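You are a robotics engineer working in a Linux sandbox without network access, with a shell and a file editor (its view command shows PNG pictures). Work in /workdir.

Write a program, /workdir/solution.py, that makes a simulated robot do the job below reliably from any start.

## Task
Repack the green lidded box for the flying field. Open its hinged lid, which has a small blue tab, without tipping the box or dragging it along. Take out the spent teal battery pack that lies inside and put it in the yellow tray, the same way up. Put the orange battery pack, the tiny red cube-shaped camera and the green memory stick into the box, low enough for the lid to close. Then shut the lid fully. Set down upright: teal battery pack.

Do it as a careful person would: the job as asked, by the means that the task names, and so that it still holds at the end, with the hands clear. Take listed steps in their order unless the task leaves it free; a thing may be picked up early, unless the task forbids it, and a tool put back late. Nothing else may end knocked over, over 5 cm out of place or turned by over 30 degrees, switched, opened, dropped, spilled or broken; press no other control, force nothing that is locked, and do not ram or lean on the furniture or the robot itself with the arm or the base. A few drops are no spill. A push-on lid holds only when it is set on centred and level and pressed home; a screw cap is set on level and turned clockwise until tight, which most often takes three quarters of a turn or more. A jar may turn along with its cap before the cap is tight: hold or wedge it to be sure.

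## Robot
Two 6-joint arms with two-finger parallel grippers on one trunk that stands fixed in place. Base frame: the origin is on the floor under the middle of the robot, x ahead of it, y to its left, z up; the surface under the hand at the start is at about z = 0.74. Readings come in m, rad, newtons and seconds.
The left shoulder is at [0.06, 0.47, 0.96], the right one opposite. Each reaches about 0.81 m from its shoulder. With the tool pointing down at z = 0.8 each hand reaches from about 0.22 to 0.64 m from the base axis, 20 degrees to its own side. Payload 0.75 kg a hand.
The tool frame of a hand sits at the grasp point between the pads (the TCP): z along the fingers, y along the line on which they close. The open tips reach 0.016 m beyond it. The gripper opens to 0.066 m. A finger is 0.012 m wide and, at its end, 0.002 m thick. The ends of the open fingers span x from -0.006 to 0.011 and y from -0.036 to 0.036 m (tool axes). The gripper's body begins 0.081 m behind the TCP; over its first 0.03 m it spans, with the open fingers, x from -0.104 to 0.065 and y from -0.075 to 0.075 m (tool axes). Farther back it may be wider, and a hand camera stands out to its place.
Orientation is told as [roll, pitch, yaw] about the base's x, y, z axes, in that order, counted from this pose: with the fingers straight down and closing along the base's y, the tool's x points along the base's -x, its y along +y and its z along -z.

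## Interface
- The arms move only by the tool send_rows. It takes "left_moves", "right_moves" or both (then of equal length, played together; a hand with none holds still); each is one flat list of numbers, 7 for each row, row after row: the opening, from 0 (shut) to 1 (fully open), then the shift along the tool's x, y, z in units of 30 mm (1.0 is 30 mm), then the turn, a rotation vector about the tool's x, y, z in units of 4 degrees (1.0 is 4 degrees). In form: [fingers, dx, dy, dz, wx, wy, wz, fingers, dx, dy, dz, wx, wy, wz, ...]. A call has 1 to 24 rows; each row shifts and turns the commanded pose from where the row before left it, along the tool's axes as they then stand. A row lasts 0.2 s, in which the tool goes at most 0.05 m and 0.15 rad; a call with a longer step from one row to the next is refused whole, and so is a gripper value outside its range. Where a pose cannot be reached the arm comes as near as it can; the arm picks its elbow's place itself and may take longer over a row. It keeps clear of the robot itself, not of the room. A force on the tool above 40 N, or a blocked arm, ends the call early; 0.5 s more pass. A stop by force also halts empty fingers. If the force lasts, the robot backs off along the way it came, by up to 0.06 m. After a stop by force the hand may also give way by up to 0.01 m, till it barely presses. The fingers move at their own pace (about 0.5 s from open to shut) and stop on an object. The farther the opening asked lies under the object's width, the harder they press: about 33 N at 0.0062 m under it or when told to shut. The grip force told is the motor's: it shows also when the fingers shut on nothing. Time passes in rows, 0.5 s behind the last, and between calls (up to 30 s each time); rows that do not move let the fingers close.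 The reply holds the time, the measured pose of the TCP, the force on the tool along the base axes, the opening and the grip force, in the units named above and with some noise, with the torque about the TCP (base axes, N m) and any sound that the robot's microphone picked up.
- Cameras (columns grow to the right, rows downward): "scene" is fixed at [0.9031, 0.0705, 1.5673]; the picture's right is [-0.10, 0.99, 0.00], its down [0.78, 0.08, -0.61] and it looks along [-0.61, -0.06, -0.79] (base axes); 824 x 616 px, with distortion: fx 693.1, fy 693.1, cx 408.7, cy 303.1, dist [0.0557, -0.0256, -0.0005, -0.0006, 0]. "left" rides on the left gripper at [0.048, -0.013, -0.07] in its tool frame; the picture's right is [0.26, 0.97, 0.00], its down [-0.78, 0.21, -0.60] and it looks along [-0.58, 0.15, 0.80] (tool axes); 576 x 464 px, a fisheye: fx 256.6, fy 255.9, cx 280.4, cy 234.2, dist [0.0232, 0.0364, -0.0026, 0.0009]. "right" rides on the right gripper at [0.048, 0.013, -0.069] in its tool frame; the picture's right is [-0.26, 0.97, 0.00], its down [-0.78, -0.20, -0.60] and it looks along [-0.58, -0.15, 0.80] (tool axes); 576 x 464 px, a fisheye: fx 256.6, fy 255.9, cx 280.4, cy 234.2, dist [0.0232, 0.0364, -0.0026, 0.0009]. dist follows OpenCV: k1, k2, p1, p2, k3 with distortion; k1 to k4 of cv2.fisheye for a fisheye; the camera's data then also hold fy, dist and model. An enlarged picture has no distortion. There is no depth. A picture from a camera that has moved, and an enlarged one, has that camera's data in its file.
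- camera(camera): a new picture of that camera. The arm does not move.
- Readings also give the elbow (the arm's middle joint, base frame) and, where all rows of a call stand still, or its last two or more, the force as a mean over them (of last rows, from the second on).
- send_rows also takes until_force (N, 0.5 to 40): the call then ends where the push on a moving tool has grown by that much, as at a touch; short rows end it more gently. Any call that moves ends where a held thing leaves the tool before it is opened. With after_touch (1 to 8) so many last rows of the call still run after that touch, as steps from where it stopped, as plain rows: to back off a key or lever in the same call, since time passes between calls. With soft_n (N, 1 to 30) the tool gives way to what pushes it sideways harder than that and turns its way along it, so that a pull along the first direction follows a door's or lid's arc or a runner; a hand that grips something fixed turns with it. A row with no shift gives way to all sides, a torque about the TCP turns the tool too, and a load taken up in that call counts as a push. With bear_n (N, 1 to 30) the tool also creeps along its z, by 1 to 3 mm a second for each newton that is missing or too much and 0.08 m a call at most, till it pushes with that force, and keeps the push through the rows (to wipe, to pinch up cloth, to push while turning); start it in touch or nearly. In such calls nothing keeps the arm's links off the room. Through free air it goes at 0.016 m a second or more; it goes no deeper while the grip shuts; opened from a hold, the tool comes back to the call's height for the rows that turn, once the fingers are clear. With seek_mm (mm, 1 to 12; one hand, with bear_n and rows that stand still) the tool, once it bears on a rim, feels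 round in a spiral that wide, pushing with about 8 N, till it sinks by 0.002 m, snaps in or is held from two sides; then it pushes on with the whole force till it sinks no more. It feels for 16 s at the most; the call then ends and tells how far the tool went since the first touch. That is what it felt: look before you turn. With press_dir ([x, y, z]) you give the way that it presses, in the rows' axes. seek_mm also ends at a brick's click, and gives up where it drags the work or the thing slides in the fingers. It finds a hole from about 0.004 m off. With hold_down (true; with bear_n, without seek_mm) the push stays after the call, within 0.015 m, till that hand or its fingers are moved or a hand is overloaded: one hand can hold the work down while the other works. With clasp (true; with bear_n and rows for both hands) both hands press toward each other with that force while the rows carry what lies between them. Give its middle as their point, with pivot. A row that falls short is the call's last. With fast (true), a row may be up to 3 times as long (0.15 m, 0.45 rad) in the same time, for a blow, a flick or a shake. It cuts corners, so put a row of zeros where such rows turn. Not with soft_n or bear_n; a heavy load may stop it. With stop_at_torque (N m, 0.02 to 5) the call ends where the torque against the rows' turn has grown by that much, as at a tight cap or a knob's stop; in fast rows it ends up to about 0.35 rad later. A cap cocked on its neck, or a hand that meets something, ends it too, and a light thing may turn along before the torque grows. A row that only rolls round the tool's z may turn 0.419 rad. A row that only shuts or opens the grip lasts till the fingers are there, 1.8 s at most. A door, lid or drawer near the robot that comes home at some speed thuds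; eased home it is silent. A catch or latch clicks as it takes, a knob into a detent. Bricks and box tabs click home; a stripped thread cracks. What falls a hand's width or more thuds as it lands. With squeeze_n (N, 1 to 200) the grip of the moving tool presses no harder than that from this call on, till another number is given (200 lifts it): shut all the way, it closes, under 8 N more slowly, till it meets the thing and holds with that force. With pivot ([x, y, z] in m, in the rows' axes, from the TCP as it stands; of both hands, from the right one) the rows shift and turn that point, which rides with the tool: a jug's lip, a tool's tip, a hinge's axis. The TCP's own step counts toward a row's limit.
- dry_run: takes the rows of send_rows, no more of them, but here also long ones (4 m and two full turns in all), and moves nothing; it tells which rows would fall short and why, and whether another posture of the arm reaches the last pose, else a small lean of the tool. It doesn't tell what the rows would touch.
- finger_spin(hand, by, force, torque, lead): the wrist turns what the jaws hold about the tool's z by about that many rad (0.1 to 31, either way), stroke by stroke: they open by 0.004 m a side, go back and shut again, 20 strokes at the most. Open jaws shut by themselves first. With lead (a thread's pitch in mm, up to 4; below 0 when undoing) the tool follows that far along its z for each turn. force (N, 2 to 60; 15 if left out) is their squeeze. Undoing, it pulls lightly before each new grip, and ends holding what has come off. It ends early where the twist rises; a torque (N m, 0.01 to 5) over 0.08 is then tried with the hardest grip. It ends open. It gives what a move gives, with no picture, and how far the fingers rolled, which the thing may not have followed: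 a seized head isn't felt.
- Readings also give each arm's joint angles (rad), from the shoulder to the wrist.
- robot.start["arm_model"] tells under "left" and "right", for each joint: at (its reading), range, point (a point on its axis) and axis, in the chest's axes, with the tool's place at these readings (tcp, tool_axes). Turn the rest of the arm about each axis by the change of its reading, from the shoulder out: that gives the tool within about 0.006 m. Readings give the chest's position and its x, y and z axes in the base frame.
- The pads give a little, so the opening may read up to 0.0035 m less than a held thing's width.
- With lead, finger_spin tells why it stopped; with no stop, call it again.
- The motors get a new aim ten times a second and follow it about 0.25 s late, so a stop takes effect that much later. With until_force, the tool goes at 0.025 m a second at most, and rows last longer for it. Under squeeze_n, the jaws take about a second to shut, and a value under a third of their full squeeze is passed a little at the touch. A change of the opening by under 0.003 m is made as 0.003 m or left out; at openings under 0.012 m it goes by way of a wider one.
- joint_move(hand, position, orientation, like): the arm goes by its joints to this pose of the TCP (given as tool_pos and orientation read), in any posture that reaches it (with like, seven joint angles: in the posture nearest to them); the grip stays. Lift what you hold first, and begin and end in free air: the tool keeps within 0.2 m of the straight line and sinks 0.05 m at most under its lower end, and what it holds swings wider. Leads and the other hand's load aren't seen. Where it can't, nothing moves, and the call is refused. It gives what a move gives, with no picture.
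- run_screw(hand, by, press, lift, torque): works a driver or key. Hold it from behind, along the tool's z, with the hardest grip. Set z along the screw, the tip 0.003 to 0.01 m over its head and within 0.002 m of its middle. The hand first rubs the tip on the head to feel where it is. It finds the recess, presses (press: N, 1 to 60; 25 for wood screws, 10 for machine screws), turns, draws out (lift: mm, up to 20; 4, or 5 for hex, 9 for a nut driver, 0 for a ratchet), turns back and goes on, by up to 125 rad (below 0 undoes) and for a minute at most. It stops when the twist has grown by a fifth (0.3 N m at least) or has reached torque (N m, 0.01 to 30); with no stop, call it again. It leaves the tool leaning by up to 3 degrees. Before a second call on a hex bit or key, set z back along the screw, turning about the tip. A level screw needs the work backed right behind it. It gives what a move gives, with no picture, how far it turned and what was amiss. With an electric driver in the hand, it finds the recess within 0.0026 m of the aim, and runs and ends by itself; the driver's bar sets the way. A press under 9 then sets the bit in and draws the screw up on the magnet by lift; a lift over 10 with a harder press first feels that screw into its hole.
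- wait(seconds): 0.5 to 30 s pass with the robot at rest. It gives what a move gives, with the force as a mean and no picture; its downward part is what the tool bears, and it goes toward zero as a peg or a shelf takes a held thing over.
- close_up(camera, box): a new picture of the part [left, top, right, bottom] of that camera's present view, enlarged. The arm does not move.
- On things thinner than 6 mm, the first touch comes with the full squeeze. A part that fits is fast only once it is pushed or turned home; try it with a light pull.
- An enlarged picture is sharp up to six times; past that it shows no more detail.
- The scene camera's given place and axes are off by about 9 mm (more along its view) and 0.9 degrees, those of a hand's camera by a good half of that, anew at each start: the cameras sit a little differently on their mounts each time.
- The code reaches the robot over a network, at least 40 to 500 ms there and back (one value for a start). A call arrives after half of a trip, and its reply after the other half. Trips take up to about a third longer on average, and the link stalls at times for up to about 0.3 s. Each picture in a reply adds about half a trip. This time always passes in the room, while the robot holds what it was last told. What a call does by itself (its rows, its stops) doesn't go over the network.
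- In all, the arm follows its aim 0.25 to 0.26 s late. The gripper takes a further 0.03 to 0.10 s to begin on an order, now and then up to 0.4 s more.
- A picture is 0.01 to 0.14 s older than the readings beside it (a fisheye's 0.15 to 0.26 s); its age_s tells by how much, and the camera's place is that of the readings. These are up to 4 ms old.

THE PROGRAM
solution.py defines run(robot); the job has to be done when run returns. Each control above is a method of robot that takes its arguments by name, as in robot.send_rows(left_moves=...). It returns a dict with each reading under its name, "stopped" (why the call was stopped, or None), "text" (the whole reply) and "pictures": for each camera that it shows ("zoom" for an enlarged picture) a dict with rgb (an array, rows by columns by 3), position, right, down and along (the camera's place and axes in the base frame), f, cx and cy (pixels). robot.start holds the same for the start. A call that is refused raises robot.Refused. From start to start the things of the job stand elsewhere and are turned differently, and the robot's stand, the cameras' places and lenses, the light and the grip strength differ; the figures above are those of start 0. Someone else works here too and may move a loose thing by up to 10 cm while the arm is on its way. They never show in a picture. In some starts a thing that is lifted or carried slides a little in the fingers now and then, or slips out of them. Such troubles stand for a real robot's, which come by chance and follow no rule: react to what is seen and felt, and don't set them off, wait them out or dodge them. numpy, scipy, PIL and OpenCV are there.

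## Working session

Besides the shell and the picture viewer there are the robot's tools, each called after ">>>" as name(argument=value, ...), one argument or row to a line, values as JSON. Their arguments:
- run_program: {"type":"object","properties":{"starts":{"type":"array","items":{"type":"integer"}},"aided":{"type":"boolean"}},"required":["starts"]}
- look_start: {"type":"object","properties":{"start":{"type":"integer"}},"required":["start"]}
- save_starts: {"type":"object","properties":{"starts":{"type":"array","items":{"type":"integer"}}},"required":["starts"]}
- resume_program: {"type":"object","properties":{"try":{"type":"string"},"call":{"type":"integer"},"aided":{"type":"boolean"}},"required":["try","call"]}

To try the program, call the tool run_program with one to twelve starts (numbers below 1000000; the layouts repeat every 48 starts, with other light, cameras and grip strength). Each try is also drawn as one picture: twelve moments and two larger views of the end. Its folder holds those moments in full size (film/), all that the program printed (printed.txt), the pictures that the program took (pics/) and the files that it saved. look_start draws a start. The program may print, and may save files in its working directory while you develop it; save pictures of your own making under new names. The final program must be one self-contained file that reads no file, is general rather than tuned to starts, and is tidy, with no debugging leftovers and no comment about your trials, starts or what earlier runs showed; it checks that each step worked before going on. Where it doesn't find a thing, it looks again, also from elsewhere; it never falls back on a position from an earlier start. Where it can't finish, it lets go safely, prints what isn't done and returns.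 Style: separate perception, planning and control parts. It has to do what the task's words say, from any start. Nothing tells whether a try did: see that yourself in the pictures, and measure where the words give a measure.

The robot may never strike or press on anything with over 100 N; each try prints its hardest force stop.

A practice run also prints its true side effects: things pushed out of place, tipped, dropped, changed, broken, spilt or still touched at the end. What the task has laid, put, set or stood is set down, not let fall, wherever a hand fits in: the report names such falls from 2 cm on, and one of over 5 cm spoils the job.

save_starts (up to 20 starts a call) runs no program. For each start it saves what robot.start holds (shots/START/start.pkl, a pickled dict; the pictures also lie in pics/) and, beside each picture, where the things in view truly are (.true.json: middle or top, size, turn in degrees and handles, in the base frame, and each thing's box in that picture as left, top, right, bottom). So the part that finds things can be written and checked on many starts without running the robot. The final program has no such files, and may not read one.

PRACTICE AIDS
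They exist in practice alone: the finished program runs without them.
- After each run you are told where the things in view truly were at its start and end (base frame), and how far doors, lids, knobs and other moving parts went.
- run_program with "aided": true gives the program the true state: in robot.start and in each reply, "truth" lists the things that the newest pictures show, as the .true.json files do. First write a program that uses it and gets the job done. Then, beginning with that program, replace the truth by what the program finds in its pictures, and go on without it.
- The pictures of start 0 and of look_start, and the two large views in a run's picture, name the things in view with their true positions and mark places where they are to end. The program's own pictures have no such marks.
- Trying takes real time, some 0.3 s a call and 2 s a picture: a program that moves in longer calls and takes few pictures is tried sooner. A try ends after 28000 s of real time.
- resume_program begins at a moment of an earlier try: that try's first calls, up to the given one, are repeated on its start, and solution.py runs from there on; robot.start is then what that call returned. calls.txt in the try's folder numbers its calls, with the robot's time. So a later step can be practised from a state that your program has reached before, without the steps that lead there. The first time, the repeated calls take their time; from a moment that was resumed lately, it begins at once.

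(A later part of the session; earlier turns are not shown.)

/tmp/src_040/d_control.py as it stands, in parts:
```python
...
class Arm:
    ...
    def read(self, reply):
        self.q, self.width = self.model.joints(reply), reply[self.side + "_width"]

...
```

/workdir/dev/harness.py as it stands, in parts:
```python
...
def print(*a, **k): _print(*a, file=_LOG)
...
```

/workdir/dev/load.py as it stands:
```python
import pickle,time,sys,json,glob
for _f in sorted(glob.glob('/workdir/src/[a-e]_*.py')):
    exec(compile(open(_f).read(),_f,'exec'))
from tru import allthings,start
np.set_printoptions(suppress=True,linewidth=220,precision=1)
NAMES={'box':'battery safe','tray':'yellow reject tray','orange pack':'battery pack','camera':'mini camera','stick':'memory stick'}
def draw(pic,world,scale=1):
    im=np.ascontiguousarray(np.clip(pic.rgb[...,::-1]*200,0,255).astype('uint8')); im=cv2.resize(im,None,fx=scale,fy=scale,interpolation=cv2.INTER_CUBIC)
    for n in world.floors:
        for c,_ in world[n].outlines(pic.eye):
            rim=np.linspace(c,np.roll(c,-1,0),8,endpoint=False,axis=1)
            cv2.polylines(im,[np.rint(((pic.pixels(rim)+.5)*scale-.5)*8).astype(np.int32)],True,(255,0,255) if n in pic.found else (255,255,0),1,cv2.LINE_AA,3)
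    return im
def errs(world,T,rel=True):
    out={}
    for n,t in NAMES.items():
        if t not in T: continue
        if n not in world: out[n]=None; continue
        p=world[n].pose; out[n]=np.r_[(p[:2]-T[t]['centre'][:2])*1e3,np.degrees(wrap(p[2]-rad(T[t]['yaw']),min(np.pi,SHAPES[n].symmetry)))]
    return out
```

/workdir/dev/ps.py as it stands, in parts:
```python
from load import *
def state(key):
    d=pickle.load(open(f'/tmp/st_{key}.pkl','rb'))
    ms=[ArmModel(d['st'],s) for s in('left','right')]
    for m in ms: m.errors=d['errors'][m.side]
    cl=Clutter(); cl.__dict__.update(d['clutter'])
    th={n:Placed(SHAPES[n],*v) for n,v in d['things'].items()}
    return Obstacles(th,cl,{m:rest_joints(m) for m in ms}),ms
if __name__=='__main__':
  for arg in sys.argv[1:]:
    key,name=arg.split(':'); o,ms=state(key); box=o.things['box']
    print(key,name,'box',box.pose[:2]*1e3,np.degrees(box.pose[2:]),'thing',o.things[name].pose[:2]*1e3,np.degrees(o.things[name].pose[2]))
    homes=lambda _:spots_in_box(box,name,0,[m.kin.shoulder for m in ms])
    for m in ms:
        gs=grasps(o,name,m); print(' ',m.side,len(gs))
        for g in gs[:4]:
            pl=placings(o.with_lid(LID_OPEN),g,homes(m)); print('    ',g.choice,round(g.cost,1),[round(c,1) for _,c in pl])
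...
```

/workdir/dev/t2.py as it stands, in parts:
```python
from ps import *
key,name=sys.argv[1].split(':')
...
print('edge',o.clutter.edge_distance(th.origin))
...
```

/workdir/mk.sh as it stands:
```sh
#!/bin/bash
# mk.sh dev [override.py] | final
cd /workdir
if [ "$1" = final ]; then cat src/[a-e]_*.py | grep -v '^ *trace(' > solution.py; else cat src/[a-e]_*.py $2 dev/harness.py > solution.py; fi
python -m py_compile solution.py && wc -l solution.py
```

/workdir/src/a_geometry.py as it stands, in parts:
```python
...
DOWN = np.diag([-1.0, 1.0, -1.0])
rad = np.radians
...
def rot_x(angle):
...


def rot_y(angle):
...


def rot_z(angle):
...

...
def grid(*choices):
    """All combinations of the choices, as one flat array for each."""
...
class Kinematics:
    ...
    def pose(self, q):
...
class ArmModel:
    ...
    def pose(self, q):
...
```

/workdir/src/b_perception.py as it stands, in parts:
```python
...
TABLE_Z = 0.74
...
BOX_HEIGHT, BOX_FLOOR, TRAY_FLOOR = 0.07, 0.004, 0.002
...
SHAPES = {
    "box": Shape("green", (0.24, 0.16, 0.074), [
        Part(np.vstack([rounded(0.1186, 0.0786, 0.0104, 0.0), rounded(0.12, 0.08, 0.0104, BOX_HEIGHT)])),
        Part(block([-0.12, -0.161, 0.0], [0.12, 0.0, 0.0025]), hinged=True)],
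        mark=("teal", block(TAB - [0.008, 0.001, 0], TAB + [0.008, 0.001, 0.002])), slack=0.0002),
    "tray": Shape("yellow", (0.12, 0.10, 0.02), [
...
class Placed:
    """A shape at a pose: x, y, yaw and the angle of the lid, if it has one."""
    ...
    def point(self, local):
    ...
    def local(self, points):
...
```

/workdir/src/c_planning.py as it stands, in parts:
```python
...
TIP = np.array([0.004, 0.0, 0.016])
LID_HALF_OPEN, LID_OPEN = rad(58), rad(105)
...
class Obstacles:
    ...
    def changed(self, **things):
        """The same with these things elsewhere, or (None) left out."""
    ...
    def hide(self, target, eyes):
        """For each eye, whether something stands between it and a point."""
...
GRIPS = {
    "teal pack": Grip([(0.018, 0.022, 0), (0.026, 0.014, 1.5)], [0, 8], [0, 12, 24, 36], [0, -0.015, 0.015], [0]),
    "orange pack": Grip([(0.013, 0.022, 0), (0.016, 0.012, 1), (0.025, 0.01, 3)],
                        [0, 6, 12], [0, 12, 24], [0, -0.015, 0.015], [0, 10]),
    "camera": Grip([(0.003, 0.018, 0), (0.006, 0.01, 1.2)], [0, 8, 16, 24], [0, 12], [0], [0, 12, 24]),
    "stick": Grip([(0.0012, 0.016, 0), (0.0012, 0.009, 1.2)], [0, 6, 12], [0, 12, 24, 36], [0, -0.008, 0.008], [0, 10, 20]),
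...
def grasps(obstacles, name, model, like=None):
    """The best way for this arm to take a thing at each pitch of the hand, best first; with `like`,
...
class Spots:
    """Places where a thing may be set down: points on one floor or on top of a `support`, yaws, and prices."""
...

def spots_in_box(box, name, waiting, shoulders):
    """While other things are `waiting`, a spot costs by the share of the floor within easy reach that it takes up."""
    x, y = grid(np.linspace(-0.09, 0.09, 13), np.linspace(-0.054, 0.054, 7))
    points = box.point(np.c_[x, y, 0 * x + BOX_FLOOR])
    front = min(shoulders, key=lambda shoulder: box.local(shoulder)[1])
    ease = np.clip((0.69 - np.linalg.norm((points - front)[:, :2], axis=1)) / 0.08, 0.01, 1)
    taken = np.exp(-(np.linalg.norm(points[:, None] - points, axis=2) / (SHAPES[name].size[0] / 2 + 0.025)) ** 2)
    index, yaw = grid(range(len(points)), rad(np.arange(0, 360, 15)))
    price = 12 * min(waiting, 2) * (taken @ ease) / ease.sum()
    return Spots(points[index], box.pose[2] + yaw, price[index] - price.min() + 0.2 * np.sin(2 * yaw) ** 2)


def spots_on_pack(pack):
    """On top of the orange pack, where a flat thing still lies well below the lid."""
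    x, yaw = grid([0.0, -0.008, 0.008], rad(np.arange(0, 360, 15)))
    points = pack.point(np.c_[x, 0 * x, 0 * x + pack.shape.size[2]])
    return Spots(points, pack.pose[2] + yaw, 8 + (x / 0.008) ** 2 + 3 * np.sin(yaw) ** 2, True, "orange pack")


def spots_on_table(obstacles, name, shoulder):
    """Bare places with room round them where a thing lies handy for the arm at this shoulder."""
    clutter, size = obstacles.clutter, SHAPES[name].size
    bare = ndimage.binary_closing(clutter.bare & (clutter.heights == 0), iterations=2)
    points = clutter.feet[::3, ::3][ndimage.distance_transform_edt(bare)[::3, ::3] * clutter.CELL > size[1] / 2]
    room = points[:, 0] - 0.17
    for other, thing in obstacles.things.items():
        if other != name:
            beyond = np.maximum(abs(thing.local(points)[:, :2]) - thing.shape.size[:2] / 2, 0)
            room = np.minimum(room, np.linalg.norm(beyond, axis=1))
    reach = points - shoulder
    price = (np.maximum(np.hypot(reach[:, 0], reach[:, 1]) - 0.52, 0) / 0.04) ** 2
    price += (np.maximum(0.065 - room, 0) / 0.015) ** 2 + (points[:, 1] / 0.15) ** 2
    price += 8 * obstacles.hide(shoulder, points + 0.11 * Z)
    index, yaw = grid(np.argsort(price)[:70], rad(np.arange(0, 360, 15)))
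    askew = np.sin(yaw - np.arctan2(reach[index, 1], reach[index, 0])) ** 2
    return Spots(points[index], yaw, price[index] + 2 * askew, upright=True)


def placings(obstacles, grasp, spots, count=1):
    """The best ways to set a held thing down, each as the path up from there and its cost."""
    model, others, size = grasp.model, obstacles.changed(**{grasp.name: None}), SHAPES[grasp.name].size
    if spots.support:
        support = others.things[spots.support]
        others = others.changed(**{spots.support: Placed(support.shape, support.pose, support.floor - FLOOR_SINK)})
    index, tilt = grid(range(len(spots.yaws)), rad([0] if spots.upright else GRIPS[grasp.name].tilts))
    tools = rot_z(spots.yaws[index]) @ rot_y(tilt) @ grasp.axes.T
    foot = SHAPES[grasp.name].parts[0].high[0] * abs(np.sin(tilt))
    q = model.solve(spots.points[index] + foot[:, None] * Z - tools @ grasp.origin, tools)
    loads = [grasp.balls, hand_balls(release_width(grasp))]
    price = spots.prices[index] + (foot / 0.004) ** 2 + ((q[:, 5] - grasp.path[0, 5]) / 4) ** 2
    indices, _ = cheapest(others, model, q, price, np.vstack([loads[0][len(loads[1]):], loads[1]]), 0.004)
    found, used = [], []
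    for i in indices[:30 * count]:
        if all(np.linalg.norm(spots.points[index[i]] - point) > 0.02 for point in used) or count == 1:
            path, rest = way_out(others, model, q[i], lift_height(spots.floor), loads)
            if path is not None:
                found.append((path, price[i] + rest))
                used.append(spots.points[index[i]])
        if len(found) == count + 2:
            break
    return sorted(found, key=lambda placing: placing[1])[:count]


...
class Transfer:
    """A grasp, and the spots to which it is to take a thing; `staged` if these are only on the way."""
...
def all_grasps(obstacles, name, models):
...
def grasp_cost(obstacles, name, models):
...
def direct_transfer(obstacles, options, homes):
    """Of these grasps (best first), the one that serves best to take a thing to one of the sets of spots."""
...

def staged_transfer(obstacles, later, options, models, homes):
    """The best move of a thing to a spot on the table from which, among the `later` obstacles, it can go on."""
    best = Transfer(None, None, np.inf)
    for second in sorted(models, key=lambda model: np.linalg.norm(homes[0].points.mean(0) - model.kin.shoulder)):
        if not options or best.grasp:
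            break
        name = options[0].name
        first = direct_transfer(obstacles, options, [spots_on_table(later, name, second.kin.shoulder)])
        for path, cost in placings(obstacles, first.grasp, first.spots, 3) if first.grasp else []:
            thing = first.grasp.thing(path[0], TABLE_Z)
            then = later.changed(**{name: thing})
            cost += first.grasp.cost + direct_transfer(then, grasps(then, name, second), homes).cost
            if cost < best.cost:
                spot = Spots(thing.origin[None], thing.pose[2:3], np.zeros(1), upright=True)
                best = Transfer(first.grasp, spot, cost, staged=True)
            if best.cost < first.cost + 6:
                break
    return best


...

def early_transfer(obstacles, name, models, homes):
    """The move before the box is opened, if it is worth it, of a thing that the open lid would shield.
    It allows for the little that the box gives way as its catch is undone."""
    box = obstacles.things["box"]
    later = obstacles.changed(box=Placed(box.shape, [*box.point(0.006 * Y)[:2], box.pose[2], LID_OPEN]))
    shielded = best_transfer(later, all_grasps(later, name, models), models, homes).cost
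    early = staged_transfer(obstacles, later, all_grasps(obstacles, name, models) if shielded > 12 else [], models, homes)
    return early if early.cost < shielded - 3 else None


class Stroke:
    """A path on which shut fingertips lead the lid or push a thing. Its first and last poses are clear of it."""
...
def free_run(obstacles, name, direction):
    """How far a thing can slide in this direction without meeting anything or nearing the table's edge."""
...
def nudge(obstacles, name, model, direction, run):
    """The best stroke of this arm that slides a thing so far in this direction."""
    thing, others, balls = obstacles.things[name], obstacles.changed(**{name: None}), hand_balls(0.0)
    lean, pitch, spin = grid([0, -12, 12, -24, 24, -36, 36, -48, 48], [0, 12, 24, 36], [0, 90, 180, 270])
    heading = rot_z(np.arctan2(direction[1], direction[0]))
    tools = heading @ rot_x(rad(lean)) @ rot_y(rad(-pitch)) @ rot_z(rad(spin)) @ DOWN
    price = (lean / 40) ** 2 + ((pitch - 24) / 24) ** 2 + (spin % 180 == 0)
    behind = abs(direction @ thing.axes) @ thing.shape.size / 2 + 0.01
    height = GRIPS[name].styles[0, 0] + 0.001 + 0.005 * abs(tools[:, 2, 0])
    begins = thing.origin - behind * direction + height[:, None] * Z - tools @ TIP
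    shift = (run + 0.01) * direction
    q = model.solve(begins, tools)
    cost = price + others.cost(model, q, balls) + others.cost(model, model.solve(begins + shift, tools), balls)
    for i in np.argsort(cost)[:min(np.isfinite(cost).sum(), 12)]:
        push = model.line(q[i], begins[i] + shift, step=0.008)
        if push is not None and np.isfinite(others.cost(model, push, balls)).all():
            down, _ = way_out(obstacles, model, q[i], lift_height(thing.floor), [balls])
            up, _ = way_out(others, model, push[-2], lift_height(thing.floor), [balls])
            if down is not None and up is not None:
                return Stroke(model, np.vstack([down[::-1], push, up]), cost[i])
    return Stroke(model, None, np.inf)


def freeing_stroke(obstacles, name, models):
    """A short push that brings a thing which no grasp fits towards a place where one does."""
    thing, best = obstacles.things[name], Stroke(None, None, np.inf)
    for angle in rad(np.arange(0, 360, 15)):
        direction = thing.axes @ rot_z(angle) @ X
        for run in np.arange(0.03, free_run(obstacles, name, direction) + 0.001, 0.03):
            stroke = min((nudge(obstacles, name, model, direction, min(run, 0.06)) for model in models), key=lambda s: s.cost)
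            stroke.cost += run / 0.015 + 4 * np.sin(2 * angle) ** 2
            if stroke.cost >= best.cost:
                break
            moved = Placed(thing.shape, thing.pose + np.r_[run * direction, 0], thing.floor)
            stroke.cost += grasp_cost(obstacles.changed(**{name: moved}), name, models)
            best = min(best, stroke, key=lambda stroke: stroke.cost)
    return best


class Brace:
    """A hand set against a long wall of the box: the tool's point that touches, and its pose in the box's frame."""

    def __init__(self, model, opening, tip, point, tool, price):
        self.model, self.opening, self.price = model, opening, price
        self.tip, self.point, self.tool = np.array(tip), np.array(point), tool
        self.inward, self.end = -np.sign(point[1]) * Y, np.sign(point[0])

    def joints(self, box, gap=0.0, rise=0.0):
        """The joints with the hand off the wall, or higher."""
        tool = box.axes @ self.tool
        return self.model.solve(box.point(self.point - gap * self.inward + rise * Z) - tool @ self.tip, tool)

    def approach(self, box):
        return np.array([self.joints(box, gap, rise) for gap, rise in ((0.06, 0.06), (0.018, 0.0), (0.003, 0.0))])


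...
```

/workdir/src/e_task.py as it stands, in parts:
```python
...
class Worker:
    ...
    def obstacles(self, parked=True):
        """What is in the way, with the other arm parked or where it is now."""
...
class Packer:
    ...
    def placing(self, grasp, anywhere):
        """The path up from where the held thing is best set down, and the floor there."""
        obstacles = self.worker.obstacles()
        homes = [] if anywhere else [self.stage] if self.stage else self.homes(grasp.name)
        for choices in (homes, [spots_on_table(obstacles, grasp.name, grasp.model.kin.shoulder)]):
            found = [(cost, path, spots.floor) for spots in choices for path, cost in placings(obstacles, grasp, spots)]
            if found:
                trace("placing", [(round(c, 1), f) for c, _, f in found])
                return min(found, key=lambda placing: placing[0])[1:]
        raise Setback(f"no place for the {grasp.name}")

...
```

```bash
cd /workdir && export OMP_NUM_THREADS=1 && python - <<'E'
p='src/c_planning.py'; s=open(p).read()
old=s[s.index("def spots_on_table("):s.index("def placings(")]
new='''def spots_on_table(obstacles, name, giver, taker):
    """Bare places with room round them, in one arm's reach, where a thing lies handy for the same or the other."""
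    clutter, size = obstacles.clutter, SHAPES[name].size
    bare = ndimage.binary_closing(clutter.bare & (clutter.heights == 0), iterations=2)
    points = clutter.feet[::3, ::3][ndimage.distance_transform_edt(bare)[::3, ::3] * clutter.CELL > size[1] / 2]
    room = points[:, 0] - 0.17
    for other, thing in obstacles.things.items():
        if other != name:
            beyond = np.maximum(abs(thing.local(points)[:, :2]) - thing.shape.size[:2] / 2, 0)
            room = np.minimum(room, np.linalg.norm(beyond, axis=1))
    price = (np.maximum(0.065 - room, 0) / 0.015) ** 2 + (points[:, 1] / 0.15) ** 2
    price += 8 * obstacles.hide(taker.kin.shoulder, points + 0.11 * Z)
    for model, easy in ((giver, 0.64), (taker, 0.52)):
        reach = points - model.kin.shoulder
        price += (np.maximum(np.hypot(reach[:, 0], reach[:, 1]) - easy, 0) / 0.04) ** 2
    order = np.argsort(price)
    index, yaw = grid(np.r_[order[:50], order[50:200:3]], rad(np.arange(0, 360, 15)))
    askew = np.sin(yaw - np.arctan2(reach[index, 1], reach[index, 0])) ** 2
    return Spots(points[index], yaw, price[index] + 2 * askew, upright=True)


'''
s=s.replace(old,new)
old=s[s.index("def staged_transfer("):s.index("def early_transfer(")]
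new='''def staged_transfer(obstacles, later, options, models, homes, stages=1):
    """The best move of a thing to a spot on the table from which, among the `later` obstacles, it can go on:
    straight home, or by as many stages as are left."""
    best = Transfer(None, None, np.inf)
    for taker in sorted(models, key=lambda model: np.linalg.norm(homes[0].points.mean(0) - model.kin.shoulder)):
        if not options or best.grasp:
            break
        name = options[0].name
        first = direct_transfer(obstacles, options, [spots_on_table(later, name, options[0].model, taker)])
        for path, cost in placings(obstacles, first.grasp, first.spots, 4) if first.grasp else []:
            thing = first.grasp.thing(path[0], TABLE_Z)
            then = later.changed(**{name: thing})
            onward = (direct_transfer(then, grasps(then, name, taker), homes) if stages == 1 else
                      staged_transfer(then, then, grasps(then, name, taker), models, homes, stages - 1))
            if first.grasp.cost + cost + onward.cost < best.cost:
                spot = Spots(thing.origin[None], thing.pose[2:3], np.zeros(1), upright=True)
                best = Transfer(first.grasp, spot, first.grasp.cost + cost + onward.cost, staged=True)
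            if best.cost < first.cost + 6 * stages:
                break
    return best


def best_transfer(obstacles, options, models, homes):
    """The next move that brings a thing home: at one go or, where that is awkward, by one stage or two."""
    best = direct_transfer(obstacles, options, homes)
    for stages, bearable in ((1, 8), (2, 25)):
        if options and best.cost > options[0].cost + bearable:
            staged = staged_transfer(obstacles, obstacles, options, models, homes, stages)
            best = staged if staged.cost + 4 < best.cost else best
    return best


'''
s=s.replace(old,new)
old=s[s.index("def freeing_stroke("):s.index("class Brace:")]
new='''def freeing_stroke(obstacles, name, models):
    """A short push that brings a thing which no grasp fits to a place where one does, or part of the way there."""
    thing, best = obstacles.things[name], Stroke(None, None, np.inf)
    for angle in rad(np.arange(0, 360, 15)):
        direction, stroke = thing.axes @ rot_z(angle) @ X, Stroke(None, None, np.inf)
        for run in np.arange(0.02, free_run(obstacles, name, direction) + 0.001, 0.02):
            whole = [nudge(obstacles, name, model, direction, run) for model in models if run < 0.07]
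            stroke = min([*whole, Stroke(stroke.model, stroke.path, stroke.cost + 4)], key=lambda option: option.cost)
            cost = stroke.cost + run / 0.015 + 4 * np.sin(2 * angle) ** 2
            if cost >= best.cost:
                break
            moved = Placed(thing.shape, thing.pose + np.r_[run * direction, 0], thing.floor)
            cost += grasp_cost(obstacles.changed(**{name: moved}), name, models)
            best = min(best, Stroke(stroke.model, stroke.path, cost), key=lambda option: option.cost)
    return best


'''
s=s.replace(old,new)
open(p,'w').write(s)
p='src/e_task.py'; s=open(p).read()
s=s.replace("spots_on_table(obstacles, grasp.name, grasp.model.kin.shoulder)","spots_on_table(obstacles, grasp.name, grasp.model, grasp.model)")
open(p,'w').write(s)
E
cd dev; cat /tmp/s0.txt /tmp/s1.txt | grep -E 'FAIL|route'; cat > t3.py <<'E'
from ps import *
for arg in sys.argv[1:]:
    key,name=arg.split(':'); o,ms=state(key); t0=time.time()
    homes=[spots_in_box(o.things['box'],name,1,[m.kin.shoulder for m in ms])]
    opts=all_grasps(o,name,ms)
    if opts:
        t=best_transfer(o,opts,ms,homes); print(key,t.cost,t.staged,t.grasp and (t.grasp.model.side,t.grasp.choice,t.spots.points[0]*1e3),time.time()-t0)
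    else: print(key,'nudge',freeing_stroke(o,name,ms).cost,time.time()-t0)
E
python t3.py plain0_15:camera 044_start3_188:camera "plain0_3:orange pack" "041_start3_139:orange pack" 041_start24_178:stick 041_start28_171:camera
```

```text
plain 0 3 sti:R9.6/14.6S catch0.2 tea:R0.1/0.2 FAIL orange pack nograsp 3s
plain 0 3 sti:R9.6/14.6S catch0.2 tea:R0.1/0.2 FAIL orange pack nograsp 3s
plain 0 15 catch0.0 tea:R0.2/0.3 ora:R2.5/7.4 FAIL camera notransfer 7s
plain0_15 23.39166158033525 True ('left', array([ 0, 30,  0,  0,  0,  0]), array([237.5,  97.5, 740. ])) 0.3669247627258301
044_start3_188 inf False None 8.692771673202515
plain0_3 nudge 22.803210791897577 0.706002950668335
041_start3_139 nudge 11.146858235687318 1.0338466167449951
041_start24_178 nudge 12.577439248031832 0.973456859588623
041_start28_171 nudge 8.891142124708184 3.7516109943389893
```

```bash
cd /workdir/dev && export OMP_NUM_THREADS=1 && (python sim.py plain 0 3 15 &  python sim.py plain 1 3 15; wait); cat > t.py <<'E'
from ps import *
o,ms=state(sys.argv[1]); name=sys.argv[2]
for n,t in o.things.items(): print(n,t.pose[:2]*1e3,np.degrees(t.pose[2:]),t.floor)
box=o.things['box']; homes=[spots_in_box(box,name,2,[m.kin.shoulder for m in ms])]
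later = o.changed(box=Placed(box.shape, [*box.point(0.006 * Y)[:2], box.pose[2], LID_OPEN]))
t=best_transfer(later, all_grasps(later, name, ms), ms, homes); print('later',t.cost,t.staged,t.grasp and (t.grasp.model.side,t.grasp.choice,t.spots.points[0]*1e3))
opts=all_grasps(o,name,ms); print([(g.model.side,g.choice.tolist(),round(float(g.cost),1)) for g in opts])
for k in (1,2):
    t=staged_transfer(o,later,opts,ms,homes,k); print('early',t.cost,t.grasp and (t.grasp.model.side,t.grasp.choice,t.spots.points[0]*1e3))
E
python t.py 044_start3_12 camera
```

```text
plain 0 3 sti:L4.9/16.1S catch0.2 tea:R0.1/0.2 nudge22.8 FAIL orange pack nograsp 8s
plain 0 15 catch0.0 tea:R0.2/0.3 ora:R2.5/7.4 cam:L0.8/23.4S cam:L1.0/13.4S cam:R6.4/8.3!route0!route1 sti:R8.5/8.7 9s
plain 1 3 sti:L3.0/13.9S catch0.2 tea:R0.1/0.2 nudge19.3 ora:R8.9/11.9 cam:L6.2/31.3S cam:L1.0/24.5S cam:L8.9/22.7 sti:L2.5/14.9 43s
plain 1 15 catch0.0 tea:R0.2/0.3 ora:R1.5/6.5 cam:L1.2/13.3S cam:R5.9/7.8!route0!route1 sti:R7.3/7.6 8s
box [377.9 -52.3] [0.5 0. ] 0.74
tray [ 270.3 -258.5] [102.2   0. ] 0.74
orange pack [215.4 -83.8] [98.8  0. ] 0.74
camera [199.2  95.7] [90.4  0. ] 0.74
stick [241.8  66.8] [-15.1   0. ] 0.74
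later 14.134252725816523 False ('left', array([ 0, 10, 24,  0,  0,  1]), array([ 288.3, -107. ,  744. ]))
[('left', [0, 0, 24, 0, 0, 1], 7.9), ('left', [180, 0, 24, 0, 0, 1], 7.9), ('left', [180, -10, 24, 0, 0, 1], 8.1), ('left', [180, 10, 24, 0, 0, 1], 8.1), ('left', [0, 10, 24, 0, 0, 1], 8.1), ('left', [180, 20, 24, 0, 0, 1], 9.1), ('left', [0, 20, 24, -12, 0, 1], 9.8), ('left', [0, 30, 24, -12, 0, 1], 10.0), ('left', [180, 30, 24, -12, 0, 1], 10.1), ('left', [180, 40, 24, -12, 0, 1], 11.1), ('right', [180, -10, 24, 0, 0, 1], 12.9)]
early 20.365691861080613 ('left', array([ 0,  0, 24,  0,  0,  1]), array([222.5,   7.4, 740. ]))
early 22.22463529796689 ('left', array([ 0,  0, 24,  0,  0,  1]), array([222.5,   7.4, 740. ]))
```

```bash
cd /workdir && export OMP_NUM_THREADS=1 && python - <<'E'
p='src/c_planning.py'; s=open(p).read()
old=s[s.index("def spots_in_box("):s.index("def spots_on_pack(")]
new='''def spots_in_box(box, name, waiting, shoulders):
    """While other things are `waiting`, a spot costs by the share that it takes up of the floor within easy reach.
    The near end counts most: there the rear arm can reach round the lid."""
    x, y = grid(np.linspace(-0.09, 0.09, 13), np.linspace(-0.054, 0.054, 7))
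    points = box.point(np.c_[x, y, 0 * x + BOX_FLOOR])
    front = min(shoulders, key=lambda shoulder: box.local(shoulder)[1])
    ease = np.clip((0.69 - np.linalg.norm((points - front)[:, :2], axis=1)) / 0.08, 0.01, 1)
    ease *= 1 + 7 * x * np.sign(box.local(front)[0])
    taken = np.exp(-(np.linalg.norm(points[:, None] - points, axis=2) / (SHAPES[name].size[0] / 2 + 0.025)) ** 2)
    index, yaw = grid(range(len(points)), rad(np.arange(0, 360, 15)))
    price = 12 * min(waiting, 2) * (taken @ ease) / ease.sum()
    return Spots(points[index], box.pose[2] + yaw, price[index] - price.min() + 0.2 * np.sin(2 * yaw) ** 2)


'''
s=s.replace(old,new)
open(p,'w').write(s)
E
cd dev; python t2.py "plain0_3:orange pack"; (python sim.py plain 0 3 15 40 43 & python sim.py plain 1 3 15 40 43; wait)
```

```text
tray [ 274.1 -258.1] [-77.8   0. ] 0.74
orange pack [ 220.2 -113.3] [100.1   0. ] 0.74
box [369.5 -45.6] [  2.7 105.2] 0.74
camera [208.6  98. ] [-270.2    0. ] 0.74
stick [282.5  97.5] [105.   0.] 0.74
teal pack [ 274.1 -258.1] [-77.8   0. ] 0.742
edge 0.03
180 -80 55 [(30, [inf, inf], 3.5)]
195 -65 40 [(30, [inf, inf], 3.6)]
345 85 55 [(30, [inf, 7.5], inf)]
plain 0 3 sti:L4.9/18.9S catch0.2 tea:R0.1/0.2 nudge22.8 FAIL orange pack nograsp 13s
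plain 0 15 catch0.0 tea:R0.2/0.3 ora:R3.6/7.4 cam:L0.8/7.4 sti:R8.5/9.3 6s
plain 1 3 sti:L3.0/17.0S catch0.2 tea:R0.1/0.2 nudge19.3 ora:R8.9/12.5 cam:L6.2/11.9 sti:L3.1/11.0 23s
plain 0 40 catch0.0 tea:R0.0/0.0 ora:R3.8/6.9 cam:R1.6/3.8 sti:R6.5/6.6 6s
plain 1 15 catch0.0 tea:R0.2/0.3 ora:R2.9/6.6 cam:L0.6/8.1 sti:R7.3/7.5 6s
plain 0 43 catch0.0 tea:R0.0/0.0 ora:R2.1/5.3 cam:R9.8/12.1 sti:R8.1/8.1 6s
plain 1 40 catch0.0 tea:R0.0/0.0 ora:R7.2/10.3 cam:R1.8/4.0 sti:R6.4/6.7 6s
plain 1 43 catch0.0 tea:R0.0/0.1 ora:R2.2/5.4 cam:R9.1/11.5 sti:R6.0/6.0 6s
```

```bash
cd /workdir && export OMP_NUM_THREADS=1 && python - <<'E'
p='src/c_planning.py'; s=open(p).read()
old=s[s.index("    lean, pitch, spin = grid([0, -12, 12, -24"):s.index("    shift = (run + 0.01) * direction")]
new='''    lean, pitch, spin, offset = grid(np.arange(-48, 49, 8), [0, 12, 24, 36], [0, 90, 180, 270], [0, -0.2, 0.2])
    heading = rot_z(np.arctan2(direction[1], direction[0]))
    tools = heading @ rot_x(rad(lean)) @ rot_y(rad(-pitch)) @ rot_z(rad(spin)) @ DOWN
    price = (lean / 40) ** 2 + ((pitch - 24) / 24) ** 2 + (spin % 180 == 0) + 10 * abs(offset)
    behind = abs(direction @ thing.axes) @ thing.shape.size / 2 + 0.01
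    height = GRIPS[name].styles[:, 0].mean() + 0.001 + 0.005 * abs(tools[:, 2, 0])
    begins = thing.origin + np.c_[0 * height - behind, offset * thing.shape.size[1], height] @ heading.T - tools @ TIP
'''
s=s.replace(old,new)
open(p,'w').write(s)
E
cd dev; python t2.py "plain0_3:orange pack"; python t3.py  "041_start3_139:orange pack" 041_start24_178:stick 041_start28_171:camera; (python sim.py plain 0 3 & python sim.py plain 2 3; wait)
```

```text
tray [ 274.1 -258.1] [-77.8   0. ] 0.74
orange pack [ 220.2 -113.3] [100.1   0. ] 0.74
box [369.5 -45.6] [  2.7 105.2] 0.74
camera [208.6  98. ] [-270.2    0. ] 0.74
stick [342.5 112.5] [120.   0.] 0.74
teal pack [ 274.1 -258.1] [-77.8   0. ] 0.742
edge 0.03
180 -80 55 [(30, [8.7, 6.3], 3.5)]
195 -65 40 [(30, [inf, inf], 3.6)]
345 85 55 [(30, [inf, 2.7], inf)]
041_start3_139 nudge 9.480990000271387 2.991096258163452
041_start24_178 nudge 12.256262212650393 1.6363792419433594
041_start28_171 nudge 8.88992440275302 5.695863246917725
plain 0 3 sti:L4.9/18.9S catch0.2 tea:R0.1/0.2 nudge18.0 ora:R5.3/8.4 cam:L4.5/10.2 sti:L5.1/14.0 19s
plain 2 3 sti:L3.2/17.5S catch0.2 tea:R0.1/0.2 nudge12.6 ora:R7.5/10.7 cam:L6.7/12.2 sti:L2.9/8.4 19s
```

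```bash
cd /workdir/dev && export OMP_NUM_THREADS=1 && cat > sims.sh <<'E'
#!/bin/bash
# sims.sh tag "mode seed" ...
tag=$1; shift; export OMP_NUM_THREADS=1; cd /workdir/dev
for h in 0 1; do ( for ms in "$@"; do python sim.py $ms $(seq $h 2 47); done > /tmp/sim_${tag}_$h.txt 2>&1 ) & done; wait
E
chmod +x sims.sh; ./sims.sh a "plain 3" "move 1" "slip 1" "move 2" "slip 2"; cat /tmp/sim_a_*.txt | grep -E 'FAIL|route|Error|nudge'
```

```text
Still running in the background as job /tmp/bash_jobs.1000/e1b8599fc362 (pid 11807).
```

```bash
wc -l /tmp/sim_a_*.txt; cat /tmp/sim_a_*.txt | grep -E 'FAIL|route|Error|nudge' | cut -c1-260; pgrep -fa sim.py | cut -c1-60
```

```text
  120 /tmp/sim_a_0.txt
  120 /tmp/sim_a_1.txt
  240 total
slip 1 40 catch0.0 tea:R0.0/0.0 ora:R7.2/10.3 SLIP(242,-138,313) nudge13.5 ora:R8.2/11.7 cam:R1.8/4.0 sti:R6.4/6.7 10s
slip 2 40 catch0.0 tea:R0.0/0.0 SLIP(425,-277,90) nudge5.0 tea:R2.2/2.4 ora:R4.5/7.6 cam:R1.7/3.7 sti:R5.9/6.0 13s
plain 3 3 sti:L2.8/16.9S catch0.2 tea:R0.1/0.2 nudge17.2 ora:R7.8/10.5 cam:L7.2/12.8 sti:L3.3/12.7 21s
move 1 3 sti:L3.0/17.0S catch0.2 tea:R0.1/0.2 nudge18.4 ora:R10.9/14.1 cam:L6.2/11.9 sti:L3.1/11.0 25s
slip 1 3 sti:L3.0/17.0S catch0.2 tea:R0.1/0.2 nudge18.4 ora:R8.9/12.5 SLIP(234,-141,110) ora:R4.3/8.0 cam:L6.2/11.9 sti:L3.1/11.0 25s
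move 2 3 sti:L3.2/17.5S catch0.2 tea:R0.1/0.2 MOVE ora(221,-115,86) nudge11.0 ora:R5.9/8.7 cam:L6.7/12.2 sti:L2.9/8.4 22s
slip 2 3 sti:L3.2/17.5S catch0.2 tea:R0.1/0.2 SLIP(322,-172,108) nudge7.5 tea:R1.6/1.6 nudge12.6 ora:R6.7/9.9 cam:L6.7/12.2 sti:L2.9/8.4 26s
slip 2 33 catch0.0 tea:R0.7/0.7 ora:R0.6/5.8 cam:L1.0/7.9 SLIP(401,68,18) nudge16.9 cam:L9.2/13.9 sti:R3.3/3.6 14s
```

```bash
cd /workdir; cat /tmp/sim_a_*.txt | grep -E '/(2[0-9]|[3-9][0-9]|[0-9]{3})\.[0-9]' | cut -c1-200; cat /tmp/sim_a_*.txt | grep plain | grep -E '^plain 3 [0-9]+ (sti|cam|ora)' | cut -c1-160; ./mk.sh dev; cp -r src /tmp/src_045
```

```text
move 2 18 catch0.0 tea:L0.3/2.5S tea:R0.0/0.1 ora:L0.6/2.7 MOVE cam(308,317,-22) cam:L20.1/21.5 sti:L2.4/3.6 8s
slip 2 0 ora:L0.0/12.1S cam:L0.4/10.1S catch0.0 tea:R4.6/5.2 ora:R2.3/11.7 cam:R0.3/7.7 sti:L3.3/20.4 SLIP(403,156,331) sti:L3.8/20.0 43s
slip 2 34 catch0.0 tea:R0.3/0.4 SLIP(458,-154,183) tea:R22.7/22.8 ora:R4.1/7.6 cam:R7.7/11.2 sti:R0.1/0.2 8s
plain 3 0 ora:L0.0/12.1S cam:L0.6/10.0S catch0.0 tea:R4.4/5.0 ora:R2.3/11.4 cam:R0.3/7.5 sti:L3.7/12.6 35s
plain 3 24 sti:L6.3/14.1S catch0.9 tea:R2.0/2.2 ora:R1.8/8.7 cam:R1.8/6.8 sti:R0.8/1.5 12s
plain 3 26 sti:L1.1/9.9S catch0.0 tea:R1.5/1.8 ora:R1.3/7.2 cam:L0.1/5.3S cam:R0.4/4.6 sti:R0.2/2.0 13s
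plain 3 3 sti:L2.8/16.9S catch0.2 tea:R0.1/0.2 nudge17.2 ora:R7.8/10.5 cam:L7.2/12.8 sti:L3.3/12.7 21s
plain 3 45 cam:L1.2/7.6S catch0.0 tea:R0.4/0.5 ora:R1.7/5.4 cam:R0.3/3.1 sti:R0.8/1.3 11s
2312 solution.py
```

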